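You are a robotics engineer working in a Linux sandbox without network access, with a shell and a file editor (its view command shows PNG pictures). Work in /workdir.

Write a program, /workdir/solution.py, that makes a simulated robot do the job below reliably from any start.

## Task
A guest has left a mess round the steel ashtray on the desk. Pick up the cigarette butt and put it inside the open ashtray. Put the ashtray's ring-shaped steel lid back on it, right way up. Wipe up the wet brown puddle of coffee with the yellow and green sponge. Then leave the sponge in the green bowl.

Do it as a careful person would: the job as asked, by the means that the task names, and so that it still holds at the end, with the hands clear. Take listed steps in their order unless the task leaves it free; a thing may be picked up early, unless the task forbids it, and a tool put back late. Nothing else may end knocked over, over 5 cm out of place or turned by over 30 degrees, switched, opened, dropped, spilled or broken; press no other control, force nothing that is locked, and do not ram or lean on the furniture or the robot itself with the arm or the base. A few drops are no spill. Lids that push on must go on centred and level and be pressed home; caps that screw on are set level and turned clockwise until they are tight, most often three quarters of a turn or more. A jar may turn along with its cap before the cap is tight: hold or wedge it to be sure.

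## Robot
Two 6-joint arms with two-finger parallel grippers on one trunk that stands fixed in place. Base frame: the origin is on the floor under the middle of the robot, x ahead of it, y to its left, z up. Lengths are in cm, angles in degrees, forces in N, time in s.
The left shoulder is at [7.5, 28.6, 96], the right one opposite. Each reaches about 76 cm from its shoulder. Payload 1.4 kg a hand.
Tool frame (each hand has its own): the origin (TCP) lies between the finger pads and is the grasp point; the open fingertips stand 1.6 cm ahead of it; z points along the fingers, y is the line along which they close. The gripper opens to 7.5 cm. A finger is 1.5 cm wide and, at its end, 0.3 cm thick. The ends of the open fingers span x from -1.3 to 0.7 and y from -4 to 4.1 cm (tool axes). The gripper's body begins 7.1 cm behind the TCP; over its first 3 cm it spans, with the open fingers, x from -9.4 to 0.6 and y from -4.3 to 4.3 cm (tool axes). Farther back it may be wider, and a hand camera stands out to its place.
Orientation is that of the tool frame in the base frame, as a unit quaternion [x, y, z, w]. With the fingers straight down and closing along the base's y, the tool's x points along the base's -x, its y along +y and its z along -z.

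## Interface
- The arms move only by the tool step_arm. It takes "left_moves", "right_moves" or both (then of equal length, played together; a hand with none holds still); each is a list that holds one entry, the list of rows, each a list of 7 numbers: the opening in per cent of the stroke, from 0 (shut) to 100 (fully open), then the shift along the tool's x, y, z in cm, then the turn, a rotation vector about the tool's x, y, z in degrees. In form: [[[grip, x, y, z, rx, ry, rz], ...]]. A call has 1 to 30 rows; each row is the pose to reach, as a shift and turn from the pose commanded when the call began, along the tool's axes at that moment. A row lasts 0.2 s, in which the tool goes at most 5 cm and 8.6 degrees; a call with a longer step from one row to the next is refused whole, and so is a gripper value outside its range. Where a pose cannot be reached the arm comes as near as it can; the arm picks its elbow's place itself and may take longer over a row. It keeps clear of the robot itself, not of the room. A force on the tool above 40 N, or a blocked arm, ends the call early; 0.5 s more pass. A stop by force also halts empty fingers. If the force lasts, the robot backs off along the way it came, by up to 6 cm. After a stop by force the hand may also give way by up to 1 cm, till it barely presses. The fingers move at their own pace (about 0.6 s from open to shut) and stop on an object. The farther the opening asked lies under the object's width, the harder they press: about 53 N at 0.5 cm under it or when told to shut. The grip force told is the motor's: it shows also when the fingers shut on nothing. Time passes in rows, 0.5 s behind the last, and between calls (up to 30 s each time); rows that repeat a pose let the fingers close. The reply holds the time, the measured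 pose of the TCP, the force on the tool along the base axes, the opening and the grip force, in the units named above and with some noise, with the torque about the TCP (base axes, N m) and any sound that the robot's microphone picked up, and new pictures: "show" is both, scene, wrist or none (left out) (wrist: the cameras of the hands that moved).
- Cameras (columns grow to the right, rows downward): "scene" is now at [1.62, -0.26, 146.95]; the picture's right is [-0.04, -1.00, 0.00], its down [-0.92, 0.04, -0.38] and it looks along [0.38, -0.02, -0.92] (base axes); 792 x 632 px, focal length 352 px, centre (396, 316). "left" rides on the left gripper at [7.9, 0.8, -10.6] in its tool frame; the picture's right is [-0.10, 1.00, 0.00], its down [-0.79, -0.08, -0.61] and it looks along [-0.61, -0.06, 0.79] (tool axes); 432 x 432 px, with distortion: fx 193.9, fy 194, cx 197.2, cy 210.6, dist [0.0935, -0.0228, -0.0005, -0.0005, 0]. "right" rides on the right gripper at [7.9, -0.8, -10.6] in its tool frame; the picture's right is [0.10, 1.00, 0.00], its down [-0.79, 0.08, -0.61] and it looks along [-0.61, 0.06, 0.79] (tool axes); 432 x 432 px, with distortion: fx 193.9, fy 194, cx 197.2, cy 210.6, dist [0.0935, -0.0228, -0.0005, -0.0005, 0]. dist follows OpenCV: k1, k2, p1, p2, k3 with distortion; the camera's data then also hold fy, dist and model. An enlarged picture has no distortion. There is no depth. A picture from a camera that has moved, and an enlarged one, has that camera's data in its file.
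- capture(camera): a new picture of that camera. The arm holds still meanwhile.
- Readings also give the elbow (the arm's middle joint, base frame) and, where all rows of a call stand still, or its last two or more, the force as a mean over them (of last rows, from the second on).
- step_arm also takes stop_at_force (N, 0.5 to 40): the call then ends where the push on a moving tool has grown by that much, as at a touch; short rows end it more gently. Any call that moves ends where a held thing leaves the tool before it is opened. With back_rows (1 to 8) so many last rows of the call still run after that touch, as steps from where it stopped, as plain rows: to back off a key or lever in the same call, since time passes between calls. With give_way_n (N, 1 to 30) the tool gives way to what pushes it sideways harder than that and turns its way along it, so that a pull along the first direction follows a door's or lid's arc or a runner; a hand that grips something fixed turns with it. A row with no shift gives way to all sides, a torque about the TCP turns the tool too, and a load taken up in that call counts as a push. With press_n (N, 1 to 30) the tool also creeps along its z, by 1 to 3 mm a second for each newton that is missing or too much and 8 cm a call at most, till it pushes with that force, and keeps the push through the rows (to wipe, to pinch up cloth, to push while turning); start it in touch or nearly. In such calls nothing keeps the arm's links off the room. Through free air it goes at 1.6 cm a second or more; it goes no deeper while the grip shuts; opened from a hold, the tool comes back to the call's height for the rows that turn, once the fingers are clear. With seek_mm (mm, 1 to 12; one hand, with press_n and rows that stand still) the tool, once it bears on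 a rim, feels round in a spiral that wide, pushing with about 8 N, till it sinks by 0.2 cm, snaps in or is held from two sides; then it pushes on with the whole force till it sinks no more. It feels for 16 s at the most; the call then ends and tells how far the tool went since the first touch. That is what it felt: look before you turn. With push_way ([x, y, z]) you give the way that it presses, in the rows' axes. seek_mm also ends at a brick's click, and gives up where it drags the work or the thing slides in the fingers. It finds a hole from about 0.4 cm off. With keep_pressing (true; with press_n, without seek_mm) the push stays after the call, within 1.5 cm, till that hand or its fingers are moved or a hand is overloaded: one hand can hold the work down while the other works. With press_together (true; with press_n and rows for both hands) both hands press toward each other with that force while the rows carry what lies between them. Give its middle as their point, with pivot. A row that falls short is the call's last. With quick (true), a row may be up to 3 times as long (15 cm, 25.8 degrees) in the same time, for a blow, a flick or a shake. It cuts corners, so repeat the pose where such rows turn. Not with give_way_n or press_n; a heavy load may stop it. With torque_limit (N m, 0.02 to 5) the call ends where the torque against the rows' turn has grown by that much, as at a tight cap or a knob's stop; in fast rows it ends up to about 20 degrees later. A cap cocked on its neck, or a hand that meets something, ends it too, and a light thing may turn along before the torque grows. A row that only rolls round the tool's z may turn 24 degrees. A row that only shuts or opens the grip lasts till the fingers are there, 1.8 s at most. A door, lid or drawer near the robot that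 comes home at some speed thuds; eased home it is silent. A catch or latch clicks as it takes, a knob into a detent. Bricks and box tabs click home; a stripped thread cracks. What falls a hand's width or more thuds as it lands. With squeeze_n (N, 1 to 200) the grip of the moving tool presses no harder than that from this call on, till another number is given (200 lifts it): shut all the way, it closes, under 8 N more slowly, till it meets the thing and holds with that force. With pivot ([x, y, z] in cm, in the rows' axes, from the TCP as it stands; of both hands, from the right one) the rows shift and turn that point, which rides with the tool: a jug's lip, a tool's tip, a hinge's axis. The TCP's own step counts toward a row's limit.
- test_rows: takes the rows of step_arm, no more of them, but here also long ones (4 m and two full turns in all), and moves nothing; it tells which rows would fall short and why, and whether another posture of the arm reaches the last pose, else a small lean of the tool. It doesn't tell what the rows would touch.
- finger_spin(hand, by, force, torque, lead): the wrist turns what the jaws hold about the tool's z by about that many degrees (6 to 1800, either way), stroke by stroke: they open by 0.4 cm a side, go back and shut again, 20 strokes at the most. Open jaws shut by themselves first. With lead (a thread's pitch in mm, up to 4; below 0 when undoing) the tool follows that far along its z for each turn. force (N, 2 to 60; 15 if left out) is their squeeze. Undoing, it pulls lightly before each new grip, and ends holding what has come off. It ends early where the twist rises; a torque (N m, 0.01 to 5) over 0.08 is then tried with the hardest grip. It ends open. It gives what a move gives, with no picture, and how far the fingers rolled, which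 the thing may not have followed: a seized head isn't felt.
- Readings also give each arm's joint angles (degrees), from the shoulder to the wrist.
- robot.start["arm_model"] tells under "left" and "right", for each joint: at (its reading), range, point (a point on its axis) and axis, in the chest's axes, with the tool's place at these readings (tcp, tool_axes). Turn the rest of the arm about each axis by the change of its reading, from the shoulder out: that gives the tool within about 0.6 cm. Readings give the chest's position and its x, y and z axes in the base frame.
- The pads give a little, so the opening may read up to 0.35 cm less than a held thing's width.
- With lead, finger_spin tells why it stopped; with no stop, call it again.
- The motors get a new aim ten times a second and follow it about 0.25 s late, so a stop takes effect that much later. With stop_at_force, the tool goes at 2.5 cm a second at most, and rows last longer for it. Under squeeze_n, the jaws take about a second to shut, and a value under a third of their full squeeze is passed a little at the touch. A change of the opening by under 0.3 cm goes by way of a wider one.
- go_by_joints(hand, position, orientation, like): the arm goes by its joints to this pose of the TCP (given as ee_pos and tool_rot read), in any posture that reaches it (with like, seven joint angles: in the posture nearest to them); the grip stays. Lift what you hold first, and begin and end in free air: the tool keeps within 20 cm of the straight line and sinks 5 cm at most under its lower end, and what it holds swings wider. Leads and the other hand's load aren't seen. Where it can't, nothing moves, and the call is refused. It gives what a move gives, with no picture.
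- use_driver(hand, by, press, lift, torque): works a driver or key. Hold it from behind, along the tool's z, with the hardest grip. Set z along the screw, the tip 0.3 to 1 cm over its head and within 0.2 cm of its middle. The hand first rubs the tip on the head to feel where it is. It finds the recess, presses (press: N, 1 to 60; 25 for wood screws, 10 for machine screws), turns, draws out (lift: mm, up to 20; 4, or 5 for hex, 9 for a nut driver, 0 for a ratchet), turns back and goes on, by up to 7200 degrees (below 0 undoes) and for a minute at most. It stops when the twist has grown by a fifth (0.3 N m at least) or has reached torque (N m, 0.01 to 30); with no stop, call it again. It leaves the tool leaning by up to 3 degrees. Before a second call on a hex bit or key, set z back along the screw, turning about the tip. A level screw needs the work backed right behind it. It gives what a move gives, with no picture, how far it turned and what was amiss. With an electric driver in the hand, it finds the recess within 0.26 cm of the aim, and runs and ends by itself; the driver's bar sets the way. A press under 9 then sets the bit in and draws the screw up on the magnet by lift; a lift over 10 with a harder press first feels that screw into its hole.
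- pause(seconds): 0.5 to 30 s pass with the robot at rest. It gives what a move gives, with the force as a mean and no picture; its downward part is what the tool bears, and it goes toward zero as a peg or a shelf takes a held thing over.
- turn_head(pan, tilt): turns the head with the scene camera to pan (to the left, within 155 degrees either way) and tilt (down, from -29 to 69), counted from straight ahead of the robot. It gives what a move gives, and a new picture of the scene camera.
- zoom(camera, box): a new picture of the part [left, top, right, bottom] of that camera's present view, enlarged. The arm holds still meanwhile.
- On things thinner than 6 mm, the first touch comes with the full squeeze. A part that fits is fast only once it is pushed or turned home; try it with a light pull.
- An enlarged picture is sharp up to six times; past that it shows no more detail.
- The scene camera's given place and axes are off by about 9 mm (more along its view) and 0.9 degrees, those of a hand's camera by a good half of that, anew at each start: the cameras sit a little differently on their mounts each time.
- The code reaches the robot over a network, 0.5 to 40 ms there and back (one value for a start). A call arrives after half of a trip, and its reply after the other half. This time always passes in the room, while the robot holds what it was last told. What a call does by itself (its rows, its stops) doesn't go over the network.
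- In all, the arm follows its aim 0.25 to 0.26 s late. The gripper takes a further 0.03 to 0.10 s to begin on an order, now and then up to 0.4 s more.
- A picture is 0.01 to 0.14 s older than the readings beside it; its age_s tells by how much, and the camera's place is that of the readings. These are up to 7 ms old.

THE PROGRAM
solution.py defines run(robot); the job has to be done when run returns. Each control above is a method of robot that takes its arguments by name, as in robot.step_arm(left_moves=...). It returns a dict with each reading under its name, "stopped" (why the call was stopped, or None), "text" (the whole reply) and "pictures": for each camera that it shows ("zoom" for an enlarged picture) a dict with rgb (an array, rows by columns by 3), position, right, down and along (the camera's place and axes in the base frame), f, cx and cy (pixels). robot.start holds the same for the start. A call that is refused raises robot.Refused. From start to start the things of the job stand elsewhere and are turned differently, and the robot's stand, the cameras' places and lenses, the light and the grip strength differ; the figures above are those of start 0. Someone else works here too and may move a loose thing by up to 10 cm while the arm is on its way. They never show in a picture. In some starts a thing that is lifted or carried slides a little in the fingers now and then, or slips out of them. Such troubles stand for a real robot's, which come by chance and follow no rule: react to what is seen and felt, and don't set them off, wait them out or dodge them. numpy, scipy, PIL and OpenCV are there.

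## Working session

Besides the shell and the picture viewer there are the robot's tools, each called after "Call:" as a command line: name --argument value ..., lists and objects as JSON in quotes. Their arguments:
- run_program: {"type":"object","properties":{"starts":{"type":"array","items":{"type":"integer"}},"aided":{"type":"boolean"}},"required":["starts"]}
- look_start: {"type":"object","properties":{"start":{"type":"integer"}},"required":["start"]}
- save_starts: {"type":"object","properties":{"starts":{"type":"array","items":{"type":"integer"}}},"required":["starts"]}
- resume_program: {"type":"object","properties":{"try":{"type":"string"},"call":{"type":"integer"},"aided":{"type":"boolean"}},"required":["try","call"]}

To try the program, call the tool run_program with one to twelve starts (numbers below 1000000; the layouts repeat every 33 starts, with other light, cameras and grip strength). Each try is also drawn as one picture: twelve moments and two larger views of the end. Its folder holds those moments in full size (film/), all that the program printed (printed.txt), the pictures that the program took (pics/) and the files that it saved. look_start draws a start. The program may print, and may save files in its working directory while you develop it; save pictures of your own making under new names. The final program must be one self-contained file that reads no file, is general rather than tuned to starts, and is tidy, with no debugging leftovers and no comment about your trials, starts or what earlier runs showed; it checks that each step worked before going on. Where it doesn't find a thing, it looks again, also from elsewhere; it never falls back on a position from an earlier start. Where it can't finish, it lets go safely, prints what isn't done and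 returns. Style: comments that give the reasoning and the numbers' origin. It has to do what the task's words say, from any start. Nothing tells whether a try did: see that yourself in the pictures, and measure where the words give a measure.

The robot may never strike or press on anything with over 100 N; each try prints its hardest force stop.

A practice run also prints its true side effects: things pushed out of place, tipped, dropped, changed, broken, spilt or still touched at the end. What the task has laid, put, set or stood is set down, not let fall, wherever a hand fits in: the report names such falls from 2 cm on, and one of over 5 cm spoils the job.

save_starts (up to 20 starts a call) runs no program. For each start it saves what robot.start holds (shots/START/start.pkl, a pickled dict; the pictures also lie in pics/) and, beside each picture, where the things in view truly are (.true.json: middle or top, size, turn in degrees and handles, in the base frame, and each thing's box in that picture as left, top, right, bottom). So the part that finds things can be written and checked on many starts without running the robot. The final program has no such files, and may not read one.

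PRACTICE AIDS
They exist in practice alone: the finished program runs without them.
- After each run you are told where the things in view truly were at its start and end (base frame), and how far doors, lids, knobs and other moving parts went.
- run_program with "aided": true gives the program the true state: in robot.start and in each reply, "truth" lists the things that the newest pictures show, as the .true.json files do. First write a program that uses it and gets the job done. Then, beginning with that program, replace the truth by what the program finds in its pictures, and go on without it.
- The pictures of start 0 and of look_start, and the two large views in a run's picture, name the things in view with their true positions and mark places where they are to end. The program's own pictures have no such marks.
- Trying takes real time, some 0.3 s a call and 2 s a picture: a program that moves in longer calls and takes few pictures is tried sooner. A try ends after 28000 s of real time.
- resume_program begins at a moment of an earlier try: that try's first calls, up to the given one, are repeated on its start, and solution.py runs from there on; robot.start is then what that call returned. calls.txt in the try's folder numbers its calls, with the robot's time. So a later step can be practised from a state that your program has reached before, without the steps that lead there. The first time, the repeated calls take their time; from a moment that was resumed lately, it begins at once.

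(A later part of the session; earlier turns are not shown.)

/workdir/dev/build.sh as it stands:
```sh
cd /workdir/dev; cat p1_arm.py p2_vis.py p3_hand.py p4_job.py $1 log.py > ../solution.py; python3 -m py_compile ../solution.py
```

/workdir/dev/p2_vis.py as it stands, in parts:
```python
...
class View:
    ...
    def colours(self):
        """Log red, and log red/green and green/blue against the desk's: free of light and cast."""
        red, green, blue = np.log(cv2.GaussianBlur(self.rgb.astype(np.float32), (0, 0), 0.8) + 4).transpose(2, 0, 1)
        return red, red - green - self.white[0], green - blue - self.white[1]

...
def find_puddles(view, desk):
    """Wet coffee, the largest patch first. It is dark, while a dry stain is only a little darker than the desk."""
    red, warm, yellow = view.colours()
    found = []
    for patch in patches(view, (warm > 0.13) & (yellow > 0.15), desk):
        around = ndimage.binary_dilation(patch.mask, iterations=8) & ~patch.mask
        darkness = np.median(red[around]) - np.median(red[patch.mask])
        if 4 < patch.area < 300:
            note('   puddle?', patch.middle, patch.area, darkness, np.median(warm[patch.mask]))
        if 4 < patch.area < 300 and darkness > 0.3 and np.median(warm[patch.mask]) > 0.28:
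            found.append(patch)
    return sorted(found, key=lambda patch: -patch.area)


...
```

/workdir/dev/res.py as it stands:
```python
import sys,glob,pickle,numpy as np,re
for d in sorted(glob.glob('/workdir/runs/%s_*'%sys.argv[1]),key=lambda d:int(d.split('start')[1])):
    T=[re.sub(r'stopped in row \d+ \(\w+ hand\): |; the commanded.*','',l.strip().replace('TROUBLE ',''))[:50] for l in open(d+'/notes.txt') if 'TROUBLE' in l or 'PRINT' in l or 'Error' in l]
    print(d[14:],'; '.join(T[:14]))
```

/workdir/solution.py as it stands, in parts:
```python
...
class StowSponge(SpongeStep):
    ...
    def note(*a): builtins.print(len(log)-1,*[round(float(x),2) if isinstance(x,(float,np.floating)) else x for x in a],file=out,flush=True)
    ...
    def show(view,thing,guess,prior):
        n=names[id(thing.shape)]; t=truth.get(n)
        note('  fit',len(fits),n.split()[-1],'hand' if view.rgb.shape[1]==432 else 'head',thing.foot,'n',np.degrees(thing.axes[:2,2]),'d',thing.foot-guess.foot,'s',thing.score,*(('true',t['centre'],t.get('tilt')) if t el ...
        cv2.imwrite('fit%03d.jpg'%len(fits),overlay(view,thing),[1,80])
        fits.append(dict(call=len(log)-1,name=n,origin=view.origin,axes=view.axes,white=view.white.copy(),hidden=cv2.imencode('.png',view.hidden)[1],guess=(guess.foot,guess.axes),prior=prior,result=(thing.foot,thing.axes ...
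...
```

```bash
cd /workdir/dev; python3 res.py 029; for d in ../runs/029_*; do echo $d; grep -E ' lanes| film' $d/notes.txt | cut -c1-150; done; cat films.py
```

```text
029_start73 24 a thing seems to have been moved; 73 a thing seems to have been moved; 102 the held thing left the tool
029_start74 23 a thing seems to have been moved
029_start76 
029_start77 75 the held thing left the tool
029_start78 
029_start79 
../runs/029_start73
189 lanes 2 373 [57.79 10.91 75.  ] -20.23 [54.18  6.09 58.33 17.35 57.46  4.88 61.61 16.14]
207 lanes 2 373 [57.79 10.91 75.  ] -20.23 [54.18  6.09 58.33 17.35 57.46  4.88 61.61 16.14]
228 film [-0.48  0.1   0.68  0.98] [-1.63 -0.94  1.07  1.57]
../runs/029_start74
175 lanes 2 358 [53.12 -1.57 75.  ] -33.82 [47.89 -5.78 55.12  5.02 50.79 -7.73 58.03  3.08]
192 lanes 2 358 [53.12 -1.57 75.  ] -33.82 [47.89 -5.78 55.12  5.02 50.79 -7.73 58.03  3.08]
212 film [-0.62  0.05  0.74  0.85] [-1.94 -1.17  1.13  1.66]
../runs/029_start76
115 lanes 2 342 [47.91  5.2  75.  ] -30.61 [43.71  1.33 49.82 11.66 46.29 -0.2  52.4  10.13]
134 lanes 2 342 [47.91  5.2  75.  ] -30.61 [43.71  1.33 49.82 11.66 46.29 -0.2  52.4  10.13]
153 film [-0.87 -0.1   0.68  1.09] [-1.46 -1.02  1.05  1.72]
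../runs/029_start77
156 lanes 2 349 [53.77 10.05 75.  ] -22.67 [50.    5.6  54.62 16.67 53.23  4.25 57.85 15.32]
174 lanes 2 349 [53.77 10.05 75.  ] -22.67 [50.    5.6  54.62 16.67 53.23  4.25 57.85 15.32]
194 film [-1.36 -0.37  0.55  0.91] [-2.2  -1.48  0.99  1.77]
../runs/029_start78
110 lanes 2 349 [55.01  0.07 75.  ] -31.41 [50.72 -3.78 56.98  6.46 53.29 -5.35 59.54  4.89]
126 lanes 2 349 [55.01  0.07 75.  ] -31.41 [50.72 -3.78 56.98  6.46 53.29 -5.35 59.54  4.89]
146 film [-0.88  0.04  0.91  1.42] [-2.53 -1.48  1.3   1.93]
../runs/029_start79
131 lanes 2 347 [50.35  6.44 75.  ] -27.98 [45.9   2.58 51.53 13.18 49.    0.94 54.62 11.54]
146 lanes 2 347 [50.35  6.44 75.  ] -27.98 [45.9   2.58 51.53 13.18 49.    0.94 54.62 11.54]
168 film [-0.67  0.02  0.58  0.96] [-1.88 -1.12  1.12  1.78]
import sys,pickle,cv2,numpy as np
ims=[]
for run in sys.argv[1:]:
    L=pickle.load(open('/workdir/runs/%s/log.pkl'%run,'rb'))
    for l in open('/workdir/runs/%s/notes.txt'%run):
        if ' film ' in l: ims.append(cv2.resize(cv2.imdecode(L[int(l.split()[0])][2]['pictures']['zoom']['png'],1)[:,:,::-1],(396,316)))
while len(ims)%3: ims.append(ims[0]*0)
cv2.imwrite('a.png',(255*(np.vstack([np.hstack(ims[i:i+3]) for i in range(0,len(ims),3)])/255)**.8).astype('uint8'))
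```

```bash
cd /workdir/dev; python3 films.py 029_start73 029_start74 029_start76 029_start77 029_start78 029_start79; sed -n 1,400p ../runs/029_start74/notes.txt | grep -vE 'lower|stroke|tip |butt\?|puddle\?' | cut -c1-170 | sed -n 1,75p
```

```text
5   fit 0 bowl head [57.39 21.37 73.39] n [0.29 1.49] d [ 0.99  0.32 -1.61] s 0.85 true [57.5, 24.0, 78.5] 0
6   fit 1 lid head [ 40.92 -12.32  73.63] n [0.58 1.51] d [ 0.62 -0.47 -1.37] s 0.77 true [40.9, -10.0, 75.7] 0
7   fit 2 ashtray head [ 56.85 -19.37  74.69] n [0.5 1.1] d [ 0.1  -0.17 -0.31] s 0.71 true [57.6, -17.1, 76.7] 0
8   fit 3 sponge head [40.06 14.54 73.13] n [-0.14  0.93] d [ 0.88  0.24 -1.87] s 0.94 true [39.9, 16.8, 76.6] None
9 advance -1.03
11   fit 4 bowl head [56.8  21.37 74.23] n [0.33 1.44] d [ 0.4  -0.03 -0.77] s 0.85 true [57.5, 24.0, 78.5] 0
12   fit 5 lid head [ 40.34 -12.32  74.47] n [0.66 1.51] d [ 0.04 -0.12 -0.53] s 0.78 true [40.9, -10.0, 75.7] 0
13   fit 6 ashtray head [ 56.21 -19.34  75.61] n [0.58 0.8 ] d [-0.54  0.21  0.61] s 0.73 true [57.6, -17.1, 76.7] 0
14   fit 7 sponge head [39.48 14.54 73.95] n [-0.08  0.86] d [ 0.46  0.09 -1.05] s 0.93 true [39.9, 16.8, 76.6] None
16 cost -1.38
16 plan butt right 3.2 [  5.3   49.34  84.31  46.35   0.   -33.14]
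21 mount right [-0.15 -0.05  0.14  0.    0.02 -0.28] [ 0.15  0.09 -0.13 -0.3  -0.24  0.18  0.21  0.03]
23 sight [ 46.67 -26.39  75.  ] shift [0.76 2.57 0.  ] sag [0. 0. 0.]
23 TROUBLE a thing seems to have been moved
30   fit 8 bowl head [56.81 21.37 74.22] n [0.28 1.47] d [ 0.41 -0.03 -0.78] s 0.85 true [57.5, 24.0, 78.5] 0
31   fit 9 lid head [ 40.35 -12.33  74.45] n [0.55 1.41] d [ 0.05 -0.13 -0.55] s 0.78 true [40.9, -10.0, 75.7] 0
32   fit 10 ashtray head [ 56.94 -19.73  74.66] n [-0.51  2.44] d [ 0.19 -0.18 -0.34] s 0.74 true [57.6, -17.1, 76.7] 0
33   fit 11 sponge head [39.46 14.54 73.98] n [-0.12  0.81] d [ 0.45  0.09 -1.02] s 0.93 true [39.9, 16.8, 76.6] None
34 cost -1.39
34 plan butt right 3.2 [  5.28  49.35  84.3   46.35   0.   -33.06]
36 sight [ 46.61 -26.42  75.  ] shift [0.7  2.54 0.  ] sag [0. 0. 0.]
38 sight [ 46.1  -26.68  75.  ] shift [0.19 2.28 0.  ] sag [0. 0. 0.]
48 sight [ 46.21 -26.86  74.86] shift [ 0.3   2.11 -0.14] sag [0. 0. 0.]
48 butt off [ 0.12 -0.23  0.  ] -0.26 1.72
49 take 0.67 [ 46.3  -26.18  76.45] [1.64 0.84 4.51]
49 cost 0.28
52   fit 12 ashtray hand [ 57.68 -16.64  74.85] n [-0.11 -1.35] d [ 0.73  0.74 -0.01] s 0.67 true [57.6, -17.1, 76.7] 0
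52 sight [ 57.66 -16.84  74.83] shift [ 1.02  2.65 -0.17] sag [-1.28  0.43  0.  ]
54   fit 13 ashtray hand [ 57.54 -16.9   74.98] n [ 0.61 -0.09] d [-0.12 -0.05  0.15] s 0.66 true [57.6, -17.1, 76.7] 0
54 sight [ 57.54 -16.9   74.98] shift [ 0.93  2.59 -0.02] sag [-1.28  0.43  0.  ]
67   fit 14 bowl head [56.81 21.37 74.22] n [0.28 1.51] d [ 0.41 -0.03 -0.78] s 0.85 true [57.5, 24.0, 78.5] 0
68   fit 15 lid head [ 40.33 -12.32  74.49] n [0.55 1.46] d [ 0.03 -0.12 -0.51] s 0.78 true [40.9, -10.0, 75.7] 0
69   fit 16 ashtray head [ 56.27 -19.37  75.54] n [0.31 1.03] d [-0.48  0.18  0.54] s 0.74 true [57.6, -17.1, 76.7] 0
70   fit 17 sponge head [39.48 14.53 73.97] n [-0.3   0.96] d [ 0.48  0.09 -1.03] s 0.93 true [39.9, 16.8, 76.6] None
71 lid on?
71 cost -1.76
71 plan lid right [0.45 3.5  1.6 ] [ 21.62  30.38 119.99   6.22   2.14  -1.76]
73    side True 0.74 0.52
73   fit 18 lid hand [41.04 -9.55 74.95] n [1.83 0.3 ] d [ 0.02  0.06 -0.04] s 0.74 true [40.9, -10.0, 75.7] 0
73 sight [41.29 -9.51 74.93] shift [ 1.2   2.69 -0.07] sag [-1.78 -1.36 -0.02]
75    side True 0.71 0.48
75   fit 19 lid hand [41.29 -9.55 74.89] n [-0.45  0.07] d [ 0.01 -0.04 -0.03] s 0.71 true [40.9, -10.0, 75.7] 0
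75 sight [41.26 -9.54 74.91] shift [ 1.17  2.66 -0.09] sag [-1.53 -0.99 -0.02]
82    side True 0.65 0.46
82   fit 20 lid hand [41.2  -9.48 74.86] n [-0.31 -0.38] d [-0.06  0.06 -0.04] s 0.65 true [40.9, -10.0, 75.7] 0
82 sight [41.2  -9.48 74.86] shift [ 1.1   2.7  -0.14] sag [-1.53 -0.99 -0.02]
82 lid off [ 0.05  0.14 -0.18]
83 take 3.28 [ 42.38 -12.91  76.66] [-1.31 -0.81  1.91]
85    side True 0.66 0.4
85   fit 21 lid hand [41.42 -9.77 76.79] n [ 0.42 -0.62] d [ 0.33 -0.15  0.09] s 0.66 true [41.1, -10.2, 77.6] 1
85 load [0.16 3.33 1.8 ] [-0.39 -0.01 -0.92] 3.28
85 cost 0.01
88    side True 0.62 0.39
88   fit 22 lid hand [ 57.75 -16.73  82.09] n [ 0.11 -0.24] d [ 0.01  0.   -0.  ] s 0.62 true [57.3, -16.8, 83.0] 1
88 load [0.15 3.33 1.8 ] [-0.39 -0.01 -0.92] 3.28
89   fit 23 lid head [ 56.78 -19.06  81.91] n [1.35 0.94] d [ 0.13  0.38 -0.32] s 0.62 true [57.4, -16.8, 83.0] 1
89 offset [-0.15  0.52  7.23] was [-0.05  0.02  7.23]
91   fit 24 ashtray hand [ 57.94 -17.24  74.45] n [1.3  2.22] d [ 0.03  0.02 -0.41] s 0.68 true [57.6, -17.1, 76.7] 0
91 sight [ 57.94 -17.24  74.45] shift [ 1.32  2.35 -0.55] sag [-1.53 -0.99 -0.02]
92   fit 25 ashtray head [ 56.68 -19.41  74.97] n [-0.03 -0.07] d [-0.02  0.05 -0.03] s 0.67 true [57.6, -17.1, 76.7] 0
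93   fit 26 lid head [ 56.59 -19.6   81.16] n [1.79 1.83] d [ 0.09 -0.   -0.37] s 0.61 true [57.4, -17.3, 82.0] 1
93 offset [-0.36  0.01  6.52] was [-0.2  -0.14  6.52]
95    side True 0.63 0.52
95   fit 27 lid hand [ 57.94 -17.16  78.35] n [ 0.56 -4.07] d [-0.03  0.07  0.17] s 0.63 true [57.6, -17.3, 79.3] 4
95 load [0.1  3.4  1.64] [-0.37 -0.08 -0.92] 3.21
96   fit 28 lid head [ 57.   -19.62  78.24] n [ 2.11 -3.29] d [ 0.53 -0.26 -0.46] s 0.57 true [57.7, -17.3, 79.2] 4
96 offset [-0.   -0.12  3.69] was [-0.23  0.1   3.69]
97 down [ 0.27 -0.08  0.53] [-3.07 -1.63  2.71]
98 down [ 0.24 -0.05  0.3 ] [-3.1  -1.15  5.02]
105   fit 29 bowl head [56.79 21.37 74.24] n [0.31 1.41] d [ 0.39 -0.03 -0.76] s 0.85 true [57.5, 24.0, 78.5] 0
106   fit 30 lid head [ 57.58 -19.94  77.32] n [ 2.06 -4.55] d [-1.62  0.66  2.32] s 0.65 true [57.9, -17.5, 78.8] 7
107   fit 31 sponge head [39.46 14.52 73.99] n [-0.13  1.16] d [ 0.46  0.07 -1.01] s 0.94 true [39.9, 16.8, 76.6] None
108   fit 32 lid head [ 57.48 -19.89  77.44] n [ 2.12 -4.6 ] d [-0.1   0.04  0.12] s 0.67 true [57.9, -17.5, 78.8] 7
108 lid on? [ 0.32 -0.26  3.05] 5.07
108 cost 1.28
```

View /workdir/dev/a.png

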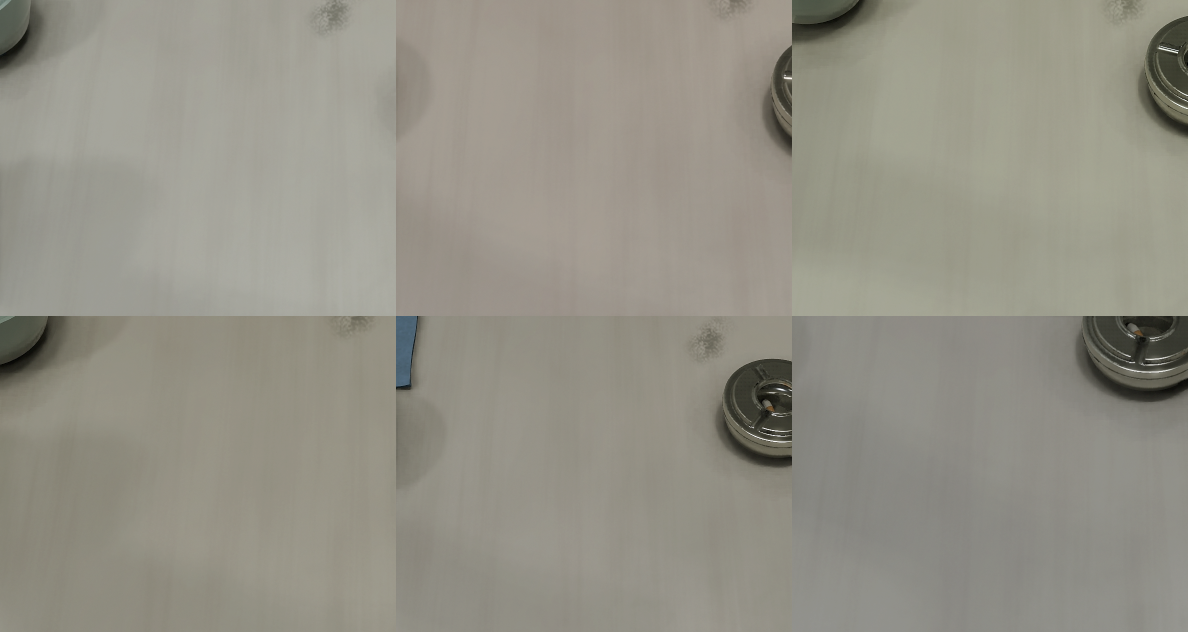

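```bash
cd /workdir/dev; cat > p0_doc.py <<'E'
"""Tidies a desk: the butt into the ashtray, the lid on, the coffee wiped up, the sponge into the bowl.

The head's camera finds the things by their outlines and colours. The arms' readings are off by
millimetres and degrees, so each hand measures a thing again with its own camera, which it has
calibrated on its fingertips, and feels for the last centimetre. After each step the desk is looked
at anew and the step is repeated until it shows as done, which also covers slips and moved things.

Lengths are in cm, angles in degrees, forces in N.
"""
E
cat > final.py <<'E'
import re,subprocess
s=''.join(open('/workdir/dev/'+f).read() for f in ('p0_doc.py','p1_arm.py','p2_vis.py','p3_hand.py','p4_job.py'))
s=s.replace("        if 4 < patch.area < 300:\n            note(","            note(")
s=''.join(l for l in s.splitlines(True) if not re.match(r'\s+(note|show)\(',l))
assert 'note(' not in s and 'show(' not in s
open('/workdir/solution.py','w').write(s)
compile(s,'s','exec')
print(len(s.splitlines()),'lines; over 120:',sum(len(l)>120 for l in s.splitlines()),'max',max(map(len,s.splitlines())))
E
python3 final.py; python3 -m pyflakes ../solution.py 2>&1 | head; sh build.sh
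```

```text
1478 lines; over 120: 21 max 144
python3.13: No module named pyflakes
```

Call:
run_program --starts '[80,81,82,83,84,85,99,100,101,102,103,104]' --aided true

```text
start 80: the program ran to its end; ended at 267 s after 185 calls; force stops 0; side effects: none; picture: runs/030_start80/film.png
truly, at the start (base frame, cm): cigarette butt middle [44.9, -19.0, 75.4], turned -91.0 degrees; corner ashtray middle [57.5, -11.0, 76.7], turned 99.0 degrees; corner ashtray lid middle [41.3, -6.0, 75.7], turned 167.0 degrees; sponge middle [39.6, 18.6, 76.6]; slop bowl middle [60.9, 23.6, 78.7], turned 9.0 degrees; middle desk drawer middle [48.0, 3.5, 63.8], slid to 0.0 (shut 0.0, open 29.0)
truly, at the end (base frame, cm): cigarette butt middle [57.1, -10.9, 75.8], turned -166.0 degrees; corner ashtray middle [57.5, -11.0, 76.7], turned 99.0 degrees; corner ashtray lid middle [57.6, -11.0, 78.3], turned 157.0 degrees; sponge middle [60.9, 23.4, 80.6]; slop bowl middle [61.0, 23.6, 78.7], turned 9.0 degrees; yellow flask middle [3.7, -55.7, 82.8], turned 180.0 degrees; crumpled tissue middle [1.4, -63.4, 73.9], its own corners [[-0.3, -59.6, 76.3], [3.9, -59.4, 73.8], [4.9, -65.7, 75.7], [1.1, -66.8, 77.2]], 55% lying open; right desk drawer middle [48.4, -36.2, 64.1], slid to 0.0 (shut 0.0, open 29.0); talc bottle middle [-2.4, -65.9, 78.3], turned -130.0 degrees
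truly, parts that move: middle desk drawer slides from 0 (shut) to 290 (open) mm: 0 at the start, 0 to 0 on the way, 0 at the end; right desk drawer slides from 0 (shut) to 290 (open) mm: 0 at the start, 0 to 0 on the way, 0 at the end; socket switch turns from -7 (shut) to 7 (open) degrees: -7 at the start, -7 to -7 on the way, -7 at the end; left desk drawer slides from 0 (shut) to 290 (open) mm: 0 at the start, 0 to 0 on the way, 0 at the end; kettle switch turns from 0 (shut) to 14 (open) degrees: 0 at the start, 0 to 0 on the way, 0 at the end; surface cleaner bottle trigger turns from 0 (shut) to 20 (open) degrees: -0 at the start, -0 to -0 on the way, -0 at the end

start 81: the program ran to its end; ended at 303 s after 201 calls; force stops 0; side effects: none; picture: runs/030_start81/film.png
truly, at the start (base frame, cm): cigarette butt middle [32.7, -37.1, 75.4], turned 178.0 degrees; corner ashtray middle [52.0, -11.8, 76.7], turned 2.0 degrees; corner ashtray lid middle [35.5, 1.1, 75.7], turned 12.0 degrees; sponge middle [36.0, 12.5, 76.6]; slop bowl middle [59.9, 16.9, 78.7], turned 165.0 degrees; middle desk drawer middle [48.0, -1.5, 63.8], slid to 0.0 (shut 0.0, open 29.0)
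truly, at the end (base frame, cm): corner ashtray middle [51.9, -11.9, 76.7], turned 2.0 degrees; corner ashtray lid middle [51.9, -11.8, 78.3], turned -4.0 degrees; sponge middle [60.0, 16.8, 80.7]; slop bowl middle [60.0, 16.9, 78.7], turned 165.0 degrees; yellow flask middle [3.7, -60.7, 82.8], turned 180.0 degrees; right desk drawer middle [48.4, -41.2, 64.1], slid to 0.0 (shut 0.0, open 29.0)
truly, parts that move: middle desk drawer slides from 0 (shut) to 290 (open) mm: 0 at the start, 0 to 0 on the way, 0 at the end; right desk drawer slides from 0 (shut) to 290 (open) mm: 0 at the start, 0 to 0 on the way, 0 at the end; left desk drawer slides from 0 (shut) to 290 (open) mm: 0 at the start, 0 to 0 on the way, 0 at the end; kettle switch turns from 0 (shut) to 14 (open) degrees: 0 at the start, 0 to 0 on the way, 0 at the end; surface cleaner bottle trigger turns from 0 (shut) to 20 (open) degrees: -0 at the start, -0 to -0 on the way, -0 at the end

start 82: the program ran to its end; ended at 264 s after 185 calls; force stops 0; side effects: none; picture: runs/030_start82/film.png
truly, at the start (base frame, cm): cigarette butt middle [39.2, -24.8, 75.4], turned 88.0 degrees; corner ashtray middle [53.8, -15.1, 76.7], turned -60.0 degrees; corner ashtray lid middle [38.8, -7.7, 75.7], turned -53.0 degrees; sponge middle [43.8, 29.4, 76.6]; slop bowl middle [63.4, 18.5, 78.5], turned 168.0 degrees; flask cap middle [8.7, -55.7, 92.6], turned 180.0 degrees; yellow flask middle [8.7, -55.7, 82.8], turned 180.0 degrees; crumpled tissue middle [6.4, -63.4, 73.9], its own corners [[4.7, -59.6, 76.3], [8.9, -59.4, 73.8], [9.9, -65.7, 75.7], [6.1, -66.8, 77.2]], 55% lying open; talc bottle middle [2.6, -65.9, 78.3], turned -130.0 degrees; black case lid middle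 [1.2, -70.9, 80.8], turned to -0.0 degrees (shut 0.0, open 120.0); black flip-top case middle [1.2, -70.9, 75.7], turned 180.0 degrees
truly, at the end (base frame, cm): cigarette butt middle [54.2, -14.9, 75.8], turned 17.0 degrees; corner ashtray middle [53.6, -15.1, 76.7], turned -60.0 degrees; corner ashtray lid middle [53.7, -15.1, 78.3], turned -71.0 degrees; sponge middle [63.4, 18.5, 80.6]; slop bowl middle [63.4, 18.5, 78.5], turned 168.0 degrees; yellow flask middle [8.7, -55.7, 82.8], turned 180.0 degrees
truly, parts that move: black case lid turns from 0 (shut) to 120 (open) degrees: -0 at the start, -0 to -0 on the way, -0 at the end; right desk drawer slides from 0 (shut) to 290 (open) mm: 0 at the start, 0 to 0 on the way, 0 at the end; socket switch turns from -7 (shut) to 7 (open) degrees: -7 at the start, -7 to -7 on the way, -7 at the end; middle desk drawer slides from 0 (shut) to 290 (open) mm: 0 at the start, 0 to 0 on the way, 0 at the end; left desk drawer slides from 0 (shut) to 290 (open) mm: 0 at the start, 0 to 0 on the way, 0 at the end; surface cleaner bottle trigger turns from 0 (shut) to 20 (open) degrees: -0 at the start, -0 to -0 on the way, -0 at the end

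start 83: the program ran to its end; ended at 264 s after 181 calls; force stops 0; side effects: none; picture: runs/030_start83/film.png
truly, at the start (base frame, cm): cigarette butt middle [43.4, -27.7, 75.4], turned 43.0 degrees; corner ashtray middle [49.3, -17.9, 76.7], turned 88.0 degrees; corner ashtray lid middle [37.7, 1.6, 75.7], turned -87.0 degrees; sponge middle [40.1, 22.9, 76.6]; slop bowl middle [68.0, 20.7, 78.9], turned 89.0 degrees; yellow flask middle [8.7, -60.7, 82.8], turned 180.0 degrees; lid middle [2.6, -70.9, 84.0], turned -130.0 degrees; crumpled tissue middle [6.4, -68.4, 73.9], its own corners [[4.7, -64.6, 76.3], [8.9, -64.4, 73.8], [9.9, -70.7, 75.7], [6.1, -71.8, 77.2]], 55% lying open; talc bottle middle [2.6, -70.9, 78.3], turned -130.0 degrees; black case lid middle [1.2, -75.9, 80.8], turned to -0.0 degrees (shut 0.0, open 120.0)
truly, at the end (base frame, cm): cigarette butt middle [50.1, -18.0, 75.8], turned 12.0 degrees; corner ashtray middle [49.3, -18.1, 76.7], turned 87.0 degrees; corner ashtray lid middle [49.2, -18.0, 78.3], turned -116.0 degrees; sponge middle [67.9, 20.5, 81.5]; slop bowl middle [68.0, 20.6, 78.9], turned 89.0 degrees; yellow flask middle [8.7, -60.7, 82.8], turned 180.0 degrees
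truly, parts that move: black case lid turns from 0 (shut) to 120 (open) degrees: -0 at the start, -0 to -0 on the way, -0 at the end; right desk drawer slides from 0 (shut) to 290 (open) mm: 0 at the start, 0 to 0 on the way, 0 at the end; middle desk drawer slides from 0 (shut) to 290 (open) mm: 0 at the start, 0 to 0 on the way, 0 at the end; left desk drawer slides from 0 (shut) to 290 (open) mm: 0 at the start, 0 to 0 on the way, 0 at the end; kettle switch turns from 0 (shut) to 14 (open) degrees: 0 at the start, 0 to 0 on the way, 0 at the end; surface cleaner bottle trigger turns from 0 (shut) to 20 (open) degrees: -0 at the start, -0 to -0 on the way, -0 at the end

start 84: the program ran to its end; ended at 265 s after 181 calls; force stops 0; side effects: none; picture: runs/030_start84/film.png
truly, at the start (base frame, cm): cigarette butt middle [42.5, -30.7, 75.4], turned -38.0 degrees; corner ashtray middle [54.7, -18.6, 76.7], turned -173.0 degrees; corner ashtray lid middle [38.9, -16.0, 75.7], turned 11.0 degrees; sponge middle [38.2, 17.2, 76.6]; slop bowl middle [63.4, 17.7, 78.6], turned -161.0 degrees
truly, at the end (base frame, cm): cigarette butt middle [55.5, -18.2, 75.8], turned 8.0 degrees; corner ashtray middle [54.7, -18.6, 76.7], turned -173.0 degrees; corner ashtray lid middle [54.8, -18.5, 78.3], turned -1.0 degrees; sponge middle [63.4, 17.6, 80.6]; slop bowl middle [63.4, 17.7, 78.6], turned -161.0 degrees; yellow flask middle [8.7, -60.7, 82.8], turned 180.0 degrees
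truly, parts that move: right desk drawer slides from 0 (shut) to 290 (open) mm: 0 at the start, 0 to 0 on the way, 0 at the end; middle desk drawer slides from 0 (shut) to 290 (open) mm: 0 at the start, 0 to 0 on the way, 0 at the end; left desk drawer slides from 0 (shut) to 290 (open) mm: 0 at the start, 0 to 0 on the way, 0 at the end; kettle switch turns from 0 (shut) to 14 (open) degrees: 0 at the start, 0 to 0 on the way, 0 at the end; surface cleaner bottle trigger turns from 0 (shut) to 20 (open) degrees: -0 at the start, -0 to -0 on the way, -0 at the end

start 85: the program ran to its end; ended at 270 s after 186 calls; force stops 0; side effects: none; picture: runs/030_start85/film.png
truly, at the start (base frame, cm): cigarette butt middle [34.5, -17.0, 75.4], turned -28.0 degrees; corner ashtray middle [56.0, -9.5, 76.7], turned -65.0 degrees; corner ashtray lid middle [35.9, -3.6, 75.7], turned -139.0 degrees; sponge middle [38.7, 20.3, 76.6]; slop bowl middle [63.4, 25.2, 78.5], turned 0.0 degrees; middle desk drawer middle [48.0, 8.5, 63.8], slid to 0.0 (shut 0.0, open 29.0); right desk drawer middle [48.4, -31.2, 64.1], slid to 0.0 (shut 0.0, open 29.0)
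truly, at the end (base frame, cm): cigarette butt middle [56.8, -9.4, 75.8], turned 18.0 degrees; corner ashtray middle [56.0, -9.5, 76.7], turned -66.0 degrees; corner ashtray lid middle [56.2, -9.4, 78.3], turned -155.0 degrees; sponge middle [63.4, 25.2, 80.8]; slop bowl middle [63.4, 25.2, 78.5], turned 0.0 degrees; yellow flask middle [3.7, -50.7, 82.8], turned 180.0 degrees; lid middle [-2.4, -60.9, 84.0], turned -130.0 degrees; crumpled tissue middle [1.4, -58.4, 73.9], its own corners [[-0.3, -54.6, 76.3], [3.9, -54.4, 73.8], [4.9, -60.7, 75.7], [1.1, -61.8, 77.2]], 55% lying open; talc bottle middle [-2.4, -60.9, 78.3], turned -130.0 degrees; right desk drawer middle [48.4, -31.2, 64.1], slid to 0.0 (shut 0.0, open 29.0); black case lid middle [-3.8, -65.9, 80.8], turned to -0.0 degrees (shut 0.0, open 120.0)
truly, parts that move: middle desk drawer slides from 0 (shut) to 290 (open) mm: 0 at the start, 0 to 0 on the way, 0 at the end; right desk drawer slides from 0 (shut) to 290 (open) mm: 0 at the start, 0 to 0 on the way, 0 at the end; black case lid turns from 0 (shut) to 120 (open) degrees: -0 at the start, -0 to -0 on the way, -0 at the end; socket switch turns from -7 (shut) to 7 (open) degrees: -7 at the start, -7 to -7 on the way, -7 at the end; left desk drawer slides from 0 (shut) to 290 (open) mm: 0 at the start, 0 to 0 on the way, 0 at the end; surface cleaner bottle trigger turns from 0 (shut) to 20 (open) degrees: -0 at the start, -0 to -0 on the way, -0 at the end

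start 99: the program ran to its end; ended at 427 s after 286 calls; force stops 0; side effects: none; picture: runs/030_start99/film.png
truly, at the start (base frame, cm): cigarette butt middle [47.0, -25.9, 75.4], turned 108.0 degrees; corner ashtray middle [53.6, -15.8, 76.7], turned 149.0 degrees; corner ashtray lid middle [37.9, -5.3, 75.7], turned 171.0 degrees; sponge middle [37.5, 20.9, 76.6]; slop bowl middle [53.7, 19.2, 78.5], turned 179.0 degrees; flask cap middle [3.7, -55.7, 92.6], turned 180.0 degrees; yellow flask middle [3.7, -55.7, 82.8], turned 180.0 degrees; crumpled tissue middle [1.4, -63.4, 73.9], its own corners [[-0.3, -59.6, 76.3], [3.9, -59.4, 73.8], [4.9, -65.7, 75.7], [1.1, -66.8, 77.2]], 55% lying open; talc bottle middle [-2.4, -65.9, 78.3], turned -130.0 degrees; middle desk drawer middle [48.0, 3.5, 63.8], slid to 0.0 (shut 0.0, open 29.0); right desk drawer middle [48.4, -36.2, 64.1], slid to 0.0 (shut 0.0, open 29.0)
truly, at the end (base frame, cm): cigarette butt middle [52.9, -15.7, 75.8], turned -165.0 degrees; corner ashtray middle [53.6, -15.8, 76.7], turned 149.0 degrees; corner ashtray lid middle [53.7, -15.8, 78.3], turned 129.0 degrees; sponge middle [53.7, 19.2, 80.2]; slop bowl middle [53.7, 19.2, 78.5], turned 179.0 degrees; yellow flask middle [3.7, -55.7, 82.8], turned 180.0 degrees; right desk drawer middle [48.4, -36.2, 64.1], slid to 0.0 (shut 0.0, open 29.0)
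truly, parts that move: middle desk drawer slides from 0 (shut) to 290 (open) mm: 0 at the start, 0 to 0 on the way, 0 at the end; right desk drawer slides from 0 (shut) to 290 (open) mm: 0 at the start, 0 to 0 on the way, 0 at the end; socket switch turns from -7 (shut) to 7 (open) degrees: -7 at the start, -7 to -7 on the way, -7 at the end; left desk drawer slides from 0 (shut) to 290 (open) mm: 0 at the start, 0 to 0 on the way, 0 at the end; kettle switch turns from 0 (shut) to 14 (open) degrees: 0 at the start, 0 to 0 on the way, 0 at the end; surface cleaner bottle trigger turns from 0 (shut) to 20 (open) degrees: -0 at the start, -0 to -0 on the way, -0 at the end

start 100: the program ran to its end; ended at 306 s after 215 calls; force stops 0; side effects: none; picture: runs/030_start100/film.png
truly, at the start (base frame, cm): cigarette butt middle [35.5, -19.9, 75.4], turned -174.0 degrees; corner ashtray middle [48.1, -20.4, 76.7], turned 90.0 degrees; corner ashtray lid middle [35.0, -6.3, 75.7], turned -25.0 degrees; sponge middle [33.8, 12.6, 76.6]; slop bowl middle [60.9, 18.7, 78.7], turned -25.0 degrees; middle desk drawer middle [48.0, -1.5, 63.8], slid to 0.0 (shut 0.0, open 29.0)
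truly, at the end (base frame, cm): cigarette butt middle [47.7, -21.0, 75.8], turned -172.0 degrees; corner ashtray middle [48.1, -20.7, 76.7], turned 90.0 degrees; corner ashtray lid middle [48.2, -20.6, 78.3], turned -52.0 degrees; sponge middle [60.9, 18.5, 80.8]; slop bowl middle [60.9, 18.7, 78.7], turned -25.0 degrees; yellow flask middle [3.7, -60.7, 82.8], turned 180.0 degrees; right desk drawer middle [48.4, -41.2, 64.1], slid to 0.0 (shut 0.0, open 29.0)
truly, parts that move: middle desk drawer slides from 0 (shut) to 290 (open) mm: 0 at the start, 0 to 0 on the way, 0 at the end; right desk drawer slides from 0 (shut) to 290 (open) mm: 0 at the start, 0 to 0 on the way, 0 at the end; left desk drawer slides from 0 (shut) to 290 (open) mm: 0 at the start, 0 to 0 on the way, 0 at the end; kettle switch turns from 0 (shut) to 14 (open) degrees: 0 at the start, 0 to 0 on the way, 0 at the end; surface cleaner bottle trigger turns from 0 (shut) to 20 (open) degrees: -0 at the start, -0 to -0 on the way, -0 at the end

start 101: the program ran to its end; ended at 416 s after 298 calls; force stops 0; side effects: none; picture: runs/030_start101/film.png
truly, at the start (base frame, cm): cigarette butt middle [47.2, -13.3, 75.4], turned 76.0 degrees; corner ashtray middle [53.3, -23.8, 76.7], turned 17.0 degrees; corner ashtray lid middle [34.2, -6.2, 75.7], turned 143.0 degrees; sponge middle [33.1, 11.8, 76.6]; slop bowl middle [53.5, 18.0, 78.5], turned 111.0 degrees; middle desk drawer middle [48.0, -1.5, 63.8], slid to 0.0 (shut 0.0, open 29.0)
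truly, at the end (base frame, cm): cigarette butt middle [54.2, -23.6, 75.8], turned 7.0 degrees; corner ashtray middle [53.5, -23.8, 76.7], turned 17.0 degrees; corner ashtray lid middle [53.4, -23.8, 78.3], turned 136.0 degrees; sponge middle [53.5, 17.9, 80.2]; slop bowl middle [53.5, 18.0, 78.5], turned 111.0 degrees; yellow flask middle [3.7, -60.7, 82.8], turned 180.0 degrees; right desk drawer middle [48.4, -41.2, 64.1], slid to 0.0 (shut 0.0, open 29.0)
truly, parts that move: middle desk drawer slides from 0 (shut) to 290 (open) mm: 0 at the start, 0 to 0 on the way, 0 at the end; right desk drawer slides from 0 (shut) to 290 (open) mm: 0 at the start, 0 to 0 on the way, 0 at the end; left desk drawer slides from 0 (shut) to 290 (open) mm: 0 at the start, 0 to 0 on the way, 0 at the end; kettle switch turns from 0 (shut) to 14 (open) degrees: 0 at the start, 0 to 0 on the way, 0 at the end; surface cleaner bottle trigger turns from 0 (shut) to 20 (open) degrees: -0 at the start, -0 to -0 on the way, -0 at the end

start 102: the program ran to its end; ended at 290 s after 198 calls; force stops 0; side effects: none; picture: runs/030_start102/film.png
truly, at the start (base frame, cm): cigarette butt middle [49.0, -21.8, 75.4], turned -25.0 degrees; corner ashtray middle [66.5, -21.1, 76.7], turned 169.0 degrees; corner ashtray lid middle [41.5, -13.0, 75.7], turned -178.0 degrees; sponge middle [39.2, 14.7, 76.6]; slop bowl middle [51.6, 14.2, 78.5], turned -90.0 degrees; middle desk drawer middle [53.0, -11.5, 63.8], slid to 0.0 (shut 0.0, open 29.0)
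truly, at the end (base frame, cm): cigarette butt middle [67.3, -20.4, 75.8], turned 9.0 degrees; corner ashtray middle [66.5, -21.1, 76.7], turned 169.0 degrees; corner ashtray lid middle [66.5, -21.1, 78.3], turned 168.0 degrees; sponge middle [51.6, 14.2, 81.0]; slop bowl middle [51.6, 14.2, 78.5], turned -91.0 degrees; yellow flask middle [8.7, -70.7, 82.8], turned 180.0 degrees
truly, parts that move: middle desk drawer slides from 0 (shut) to 290 (open) mm: 0 at the start, 0 to 0 on the way, 0 at the end; right desk drawer slides from 0 (shut) to 290 (open) mm: 0 at the start, 0 to 0 on the way, 0 at the end; left desk drawer slides from 0 (shut) to 290 (open) mm: 0 at the start, 0 to 0 on the way, 0 at the end

start 103: the program ran to its end; ended at 405 s after 291 calls; force stops 0; side effects: none; picture: runs/030_start103/film.png
truly, at the start (base frame, cm): cigarette butt middle [50.3, -5.5, 75.4], turned 47.0 degrees; corner ashtray middle [59.8, -0.3, 76.7], turned -29.0 degrees; corner ashtray lid middle [37.2, 8.3, 75.7], turned 172.0 degrees; sponge middle [40.2, 34.1, 76.6]; slop bowl middle [58.2, 24.5, 78.5], turned -27.0 degrees; flask cap middle [3.7, -50.7, 92.6], turned 180.0 degrees; yellow flask middle [3.7, -50.7, 82.8], turned 180.0 degrees; lid middle [-2.4, -60.9, 84.0], turned -130.0 degrees; crumpled tissue middle [1.4, -58.4, 73.9], its own corners [[-0.3, -54.6, 76.3], [3.9, -54.4, 73.8], [4.9, -60.7, 75.7], [1.1, -61.8, 77.2]], 55% lying open; right desk drawer middle [48.4, -31.2, 64.1], slid to 0.0 (shut 0.0, open 29.0); middle desk drawer middle [48.0, 8.5, 63.8], slid to 0.0 (shut 0.0, open 29.0); talc bottle middle [-2.4, -60.9, 78.3], turned -130.0 degrees
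truly, at the end (base frame, cm): cigarette butt middle [60.5, -0.3, 75.8], turned 30.0 degrees; corner ashtray middle [60.0, -0.9, 76.7], turned -25.0 degrees; corner ashtray lid middle [59.9, -0.9, 78.3], turned 136.0 degrees; sponge middle [58.2, 24.5, 80.5]; slop bowl middle [58.2, 24.5, 78.5], turned -27.0 degrees; yellow flask middle [3.7, -50.7, 82.8], turned 180.0 degrees; crumpled tissue middle [1.4, -58.4, 73.9], its own corners [[-0.3, -54.6, 76.3], [3.9, -54.4, 73.8], [4.9, -60.7, 75.7], [1.1, -61.8, 77.2]], 55% lying open; talc bottle middle [-2.4, -60.9, 78.3], turned -130.0 degrees; right desk drawer middle [48.4, -31.2, 64.1], slid to 0.0 (shut 0.0, open 29.0); black case lid middle [-3.8, -65.9, 80.8], turned to -0.0 degrees (shut 0.0, open 120.0)
truly, parts that move: right desk drawer slides from 0 (shut) to 290 (open) mm: 0 at the start, 0 to 0 on the way, 0 at the end; middle desk drawer slides from 0 (shut) to 290 (open) mm: 0 at the start, 0 to 0 on the way, 0 at the end; black case lid turns from 0 (shut) to 120 (open) degrees: -0 at the start, -0 to -0 on the way, -0 at the end; socket switch turns from -7 (shut) to 7 (open) degrees: -7 at the start, -7 to -7 on the way, -7 at the end; left desk drawer slides from 0 (shut) to 290 (open) mm: 0 at the start, 0 to 0 on the way, 0 at the end; surface cleaner bottle trigger turns from 0 (shut) to 20 (open) degrees: -0 at the start, -0 to -0 on the way, -0 at the end; kettle switch turns from 0 (shut) to 14 (open) degrees: 0 at the start, 0 to 0 on the way, 0 at the end

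start 104: the program ran to its end; ended at 292 s after 199 calls; force stops 0; side effects: none; picture: runs/030_start104/film.png
truly, at the start (base frame, cm): cigarette butt middle [49.9, -18.5, 75.4], turned 62.0 degrees; corner ashtray middle [59.8, -12.3, 76.7], turned -96.0 degrees; corner ashtray lid middle [41.3, -4.0, 75.7], turned -169.0 degrees; sponge middle [40.2, 24.0, 76.6]; slop bowl middle [69.8, 13.4, 78.5], turned 156.0 degrees; yellow flask middle [8.7, -60.7, 82.8], turned 180.0 degrees; lid middle [2.6, -70.9, 84.0], turned -130.0 degrees; crumpled tissue middle [6.4, -68.4, 73.9], its own corners [[4.7, -64.6, 76.3], [8.9, -64.4, 73.8], [9.9, -70.7, 75.7], [6.1, -71.8, 77.2]], 55% lying open; talc bottle middle [2.6, -70.9, 78.3], turned -130.0 degrees; black case lid middle [1.2, -75.9, 80.8], turned to -0.0 degrees (shut 0.0, open 120.0)
truly, at the end (base frame, cm): cigarette butt middle [60.6, -11.8, 75.8], turned 14.0 degrees; corner ashtray middle [59.8, -12.3, 76.7], turned -96.0 degrees; corner ashtray lid middle [59.9, -12.4, 78.3], turned 173.0 degrees; sponge middle [70.1, 13.2, 79.9]; slop bowl middle [69.6, 13.4, 78.5], turned 159.0 degrees; yellow flask middle [8.7, -60.7, 82.8], turned 180.0 degrees
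truly, parts that move: black case lid turns from 0 (shut) to 120 (open) degrees: -0 at the start, -0 to -0 on the way, -0 at the end; right desk drawer slides from 0 (shut) to 290 (open) mm: 0 at the start, 0 to 0 on the way, 0 at the end; middle desk drawer slides from 0 (shut) to 290 (open) mm: 0 at the start, 0 to 0 on the way, 0 at the end; left desk drawer slides from 0 (shut) to 290 (open) mm: 0 at the start, 0 to 0 on the way, 0 at the end; surface cleaner bottle trigger turns from 0 (shut) to 20 (open) degrees: -0 at the start, -0 to -0 on the way, -0 at the end; kettle switch turns from 0 (shut) to 14 (open) degrees: 0 at the start, 0 to 0 on the way, 0 at the end
```

```bash
cd /workdir/dev; python3 res.py 030; for d in ../runs/030_*; do echo $d $(grep -c ' lanes' $d/notes.txt) $(grep -E ' film' $d/notes.txt | tail -1| cut -c1-50) $(grep -c 'plan lid' $d/notes.txt); done; for s in 99 101 103; do echo == $s; grep -E 'plan lid|TROUBLE|lid on| down|offset' ../runs/030_start$s/notes.txt | cut -c1-110; done
```

```text
030_start80 
030_start81 62 a thing seems to have been moved
030_start82 
030_start83 
030_start84 
030_start85 
030_start99 72 the held thing left the tool; 87 a thing seems to have been moved
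030_start100 74 the held thing left the tool
030_start101 75 the held thing left the tool; 107 the held thing left the tool; 134 the fingers did not get round the lid's ring
030_start102 98 a thing seems to have been moved
030_start103 139 a thing seems to have been moved
030_start104 
../runs/030_start100 2 180 film [-0.72 0.11 0.82 1.25] [-1.44 -0.91 1 2
../runs/030_start101 2 260 film [-0.6 0.01 0.64 1.05] [-1.67 -1.01 1 4
../runs/030_start102 2 163 film [-0.62 0.13 0.89 1.18] [-2.02 -1.45 1 1
../runs/030_start103 2 256 film [-1.2 -0.21 0.99 1.39] [-2.54 -1.94 1 3
../runs/030_start104 2 165 film [-0.73 0.01 0.66 0.82] [-1.67 -1.05 1 1
../runs/030_start80 2 153 film [-0.91 -0.1 0.51 0.72] [-2.08 -1.21 0 1
../runs/030_start81 2 169 film [-0.77 0.08 0.8 1.1 ] [-1.46 -0.99 2 2
../runs/030_start82 2 152 film [-0.84 0.02 0.93 1.23] [-1.65 -1.23 2 1
../runs/030_start83 2 150 film [-0.55 0.13 0.85 1.14] [-2.12 -1.34 1 1
../runs/030_start84 2 147 film [-0.62 0.09 0.9 1.16] [-2.05 -1.26 1 1
../runs/030_start85 2 152 film [-0.76 -0.01 0.51 0.98] [-1.87 -1.2 1 1
../runs/030_start99 4 249 film [-0.64 0.25 1.76 2.04] [-3.28 -2.14 1 3
== 99
58 lid on?
58 plan lid right [0.45 3.5  1.6 ] [ 31.18  32.73 115.23  10.69   3.11  -1.77]
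72 TROUBLE stopped in row 5 (right hand): the held thing left the tool; the commanded pose is now the measured
82 lid on?
82 plan lid right [0.45 3.5  1.6 ] [ 30.6   34.   112.95  11.56   2.54  -1.6 ]
87 TROUBLE a thing seems to have been moved
97 lid on?
97 plan lid right [0.45 3.5  1.6 ] [41.29 44.9  92.67 21.38  1.3  -0.81]
114 offset [-0.28  0.8   7.02] was [ 0.11 -0.06  7.02]
118 offset [ 0.08 -0.09  6.43] was [-0.04 -0.05  6.43]
121 offset [-0.05 -0.19  3.65] was [-0.1  -0.16  3.65]
130 offset [ 0.26 -0.05  3.85] was [0.25 0.05 3.85]
133 offset [-0.06 -0.07  3.8 ] was [-0.03 -0.05  3.8 ]
134 down [ 0.01 -0.08 -0.03] [-0.35  0.    1.83]
135 down [ 0.14 -0.07 -0.11] [-1.91 -0.44  3.97]
146 lid on? [0.   0.   2.55] 0.0
146 lid on? [0.   0.   2.55] 0.0
286 lid on? [0.   0.   2.55] 0.0
286 lid on? [0.   0.   2.55] 0.0
== 101
58 lid on?
58 plan lid right [0.45 3.5  1.6 ] [ 33.32  30.63 118.66  10.85   4.67  -2.25]
75 TROUBLE stopped in row 9 (right hand): the held thing left the tool; the commanded pose is now the measured
85 lid on?
85 plan lid right [0.45 3.5  1.6 ] [ 20.98  34.88 111.01  14.5    4.1   -1.77]
106 offset [-0.38  0.65  7.43] was [-0.33  0.13  7.43]
107 TROUBLE stopped in row 5 (right hand): the held thing left the tool; the commanded pose is now the measure
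121 lid on?
121 plan lid right [ 0.45 -3.5   1.6 ] [ 26.42  59.03  66.91  41.24 -29.31  16.58]
134 TROUBLE the fingers did not get round the lid's ring
148 lid on?
148 plan lid right [ 0.45 -3.5   1.6 ] [ 26.27  59.24  66.38  41.66 -28.66  15.87]
170 lid on?
185 down [0.08 0.08 1.04] [0.75 0.16 7.39]
186 down [0.16 0.14 1.03] [-5.61 -0.76  8.76]
197 lid on? [0.   0.   2.55] 0.0
197 lid on? [0.   0.   2.55] 0.0
298 lid on? [0.   0.   2.55] 0.0
298 lid on? [0.   0.   2.55] 0.0
== 103
57 lid on?
57 plan lid right [0.45 3.5  1.6 ] [ 46.33  40.21 111.52 -13.27   2.88   0.32]
76 offset [-1.06  0.5   7.22] was [0.16 0.37 7.22]
80 offset [-0.79 -0.2   7.26] was [-0.97 -0.26  7.26]
83 offset [-0.43  0.01  4.06] was [0.01 0.11 4.06]
92 offset [-0.32 -0.25  3.89] was [-0.47 -0.16  3.89]
101 offset [-0.29 -0.27  3.87] was [-0.31 -0.15  3.87]
110 offset [-0.33 -0.13  4.37] was [-0.17 -0.15  4.37]
119 down [-0.02 -0.09  1.  ] [-10.44  -5.07   2.56]
120 down [0.25 0.12 1.02] [-5.78 -3.15  4.38]
132 lid on? [0.45 0.03 3.05] 8.87
132 plan lid left [ 0.45 -3.5   1.6 ] [-27.21  58.43  66.5   16.28   7.25 -15.55]
139 TROUBLE a thing seems to have been moved
151 lid on?
151 plan lid left [ 0.45 -3.5   1.6 ] [-27.23  58.51  66.28  16.52   7.32 -15.51]
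181 lid on?
184 offset [0.27 0.28 7.57] was [0.15 0.06 7.57]
188 offset [-0.22  0.05  7.12] was [-0.16 -0.1   7.12]
191 offset [-0.08  0.09  3.72] was [-0.17  0.24  3.72]
192 down [-0.02  0.13  0.15] [ 5.03 -3.12  0.89]
193 down [0.15 0.06 0.04] [ 4.37 -3.26  2.81]
204 lid on? [0.   0.   2.55] 0.0
204 lid on? [0.   0.   2.55] 0.0
291 lid on? [0.   0.   2.55] 0.0
291 lid on? [0.   0.   2.55] 0.0
```

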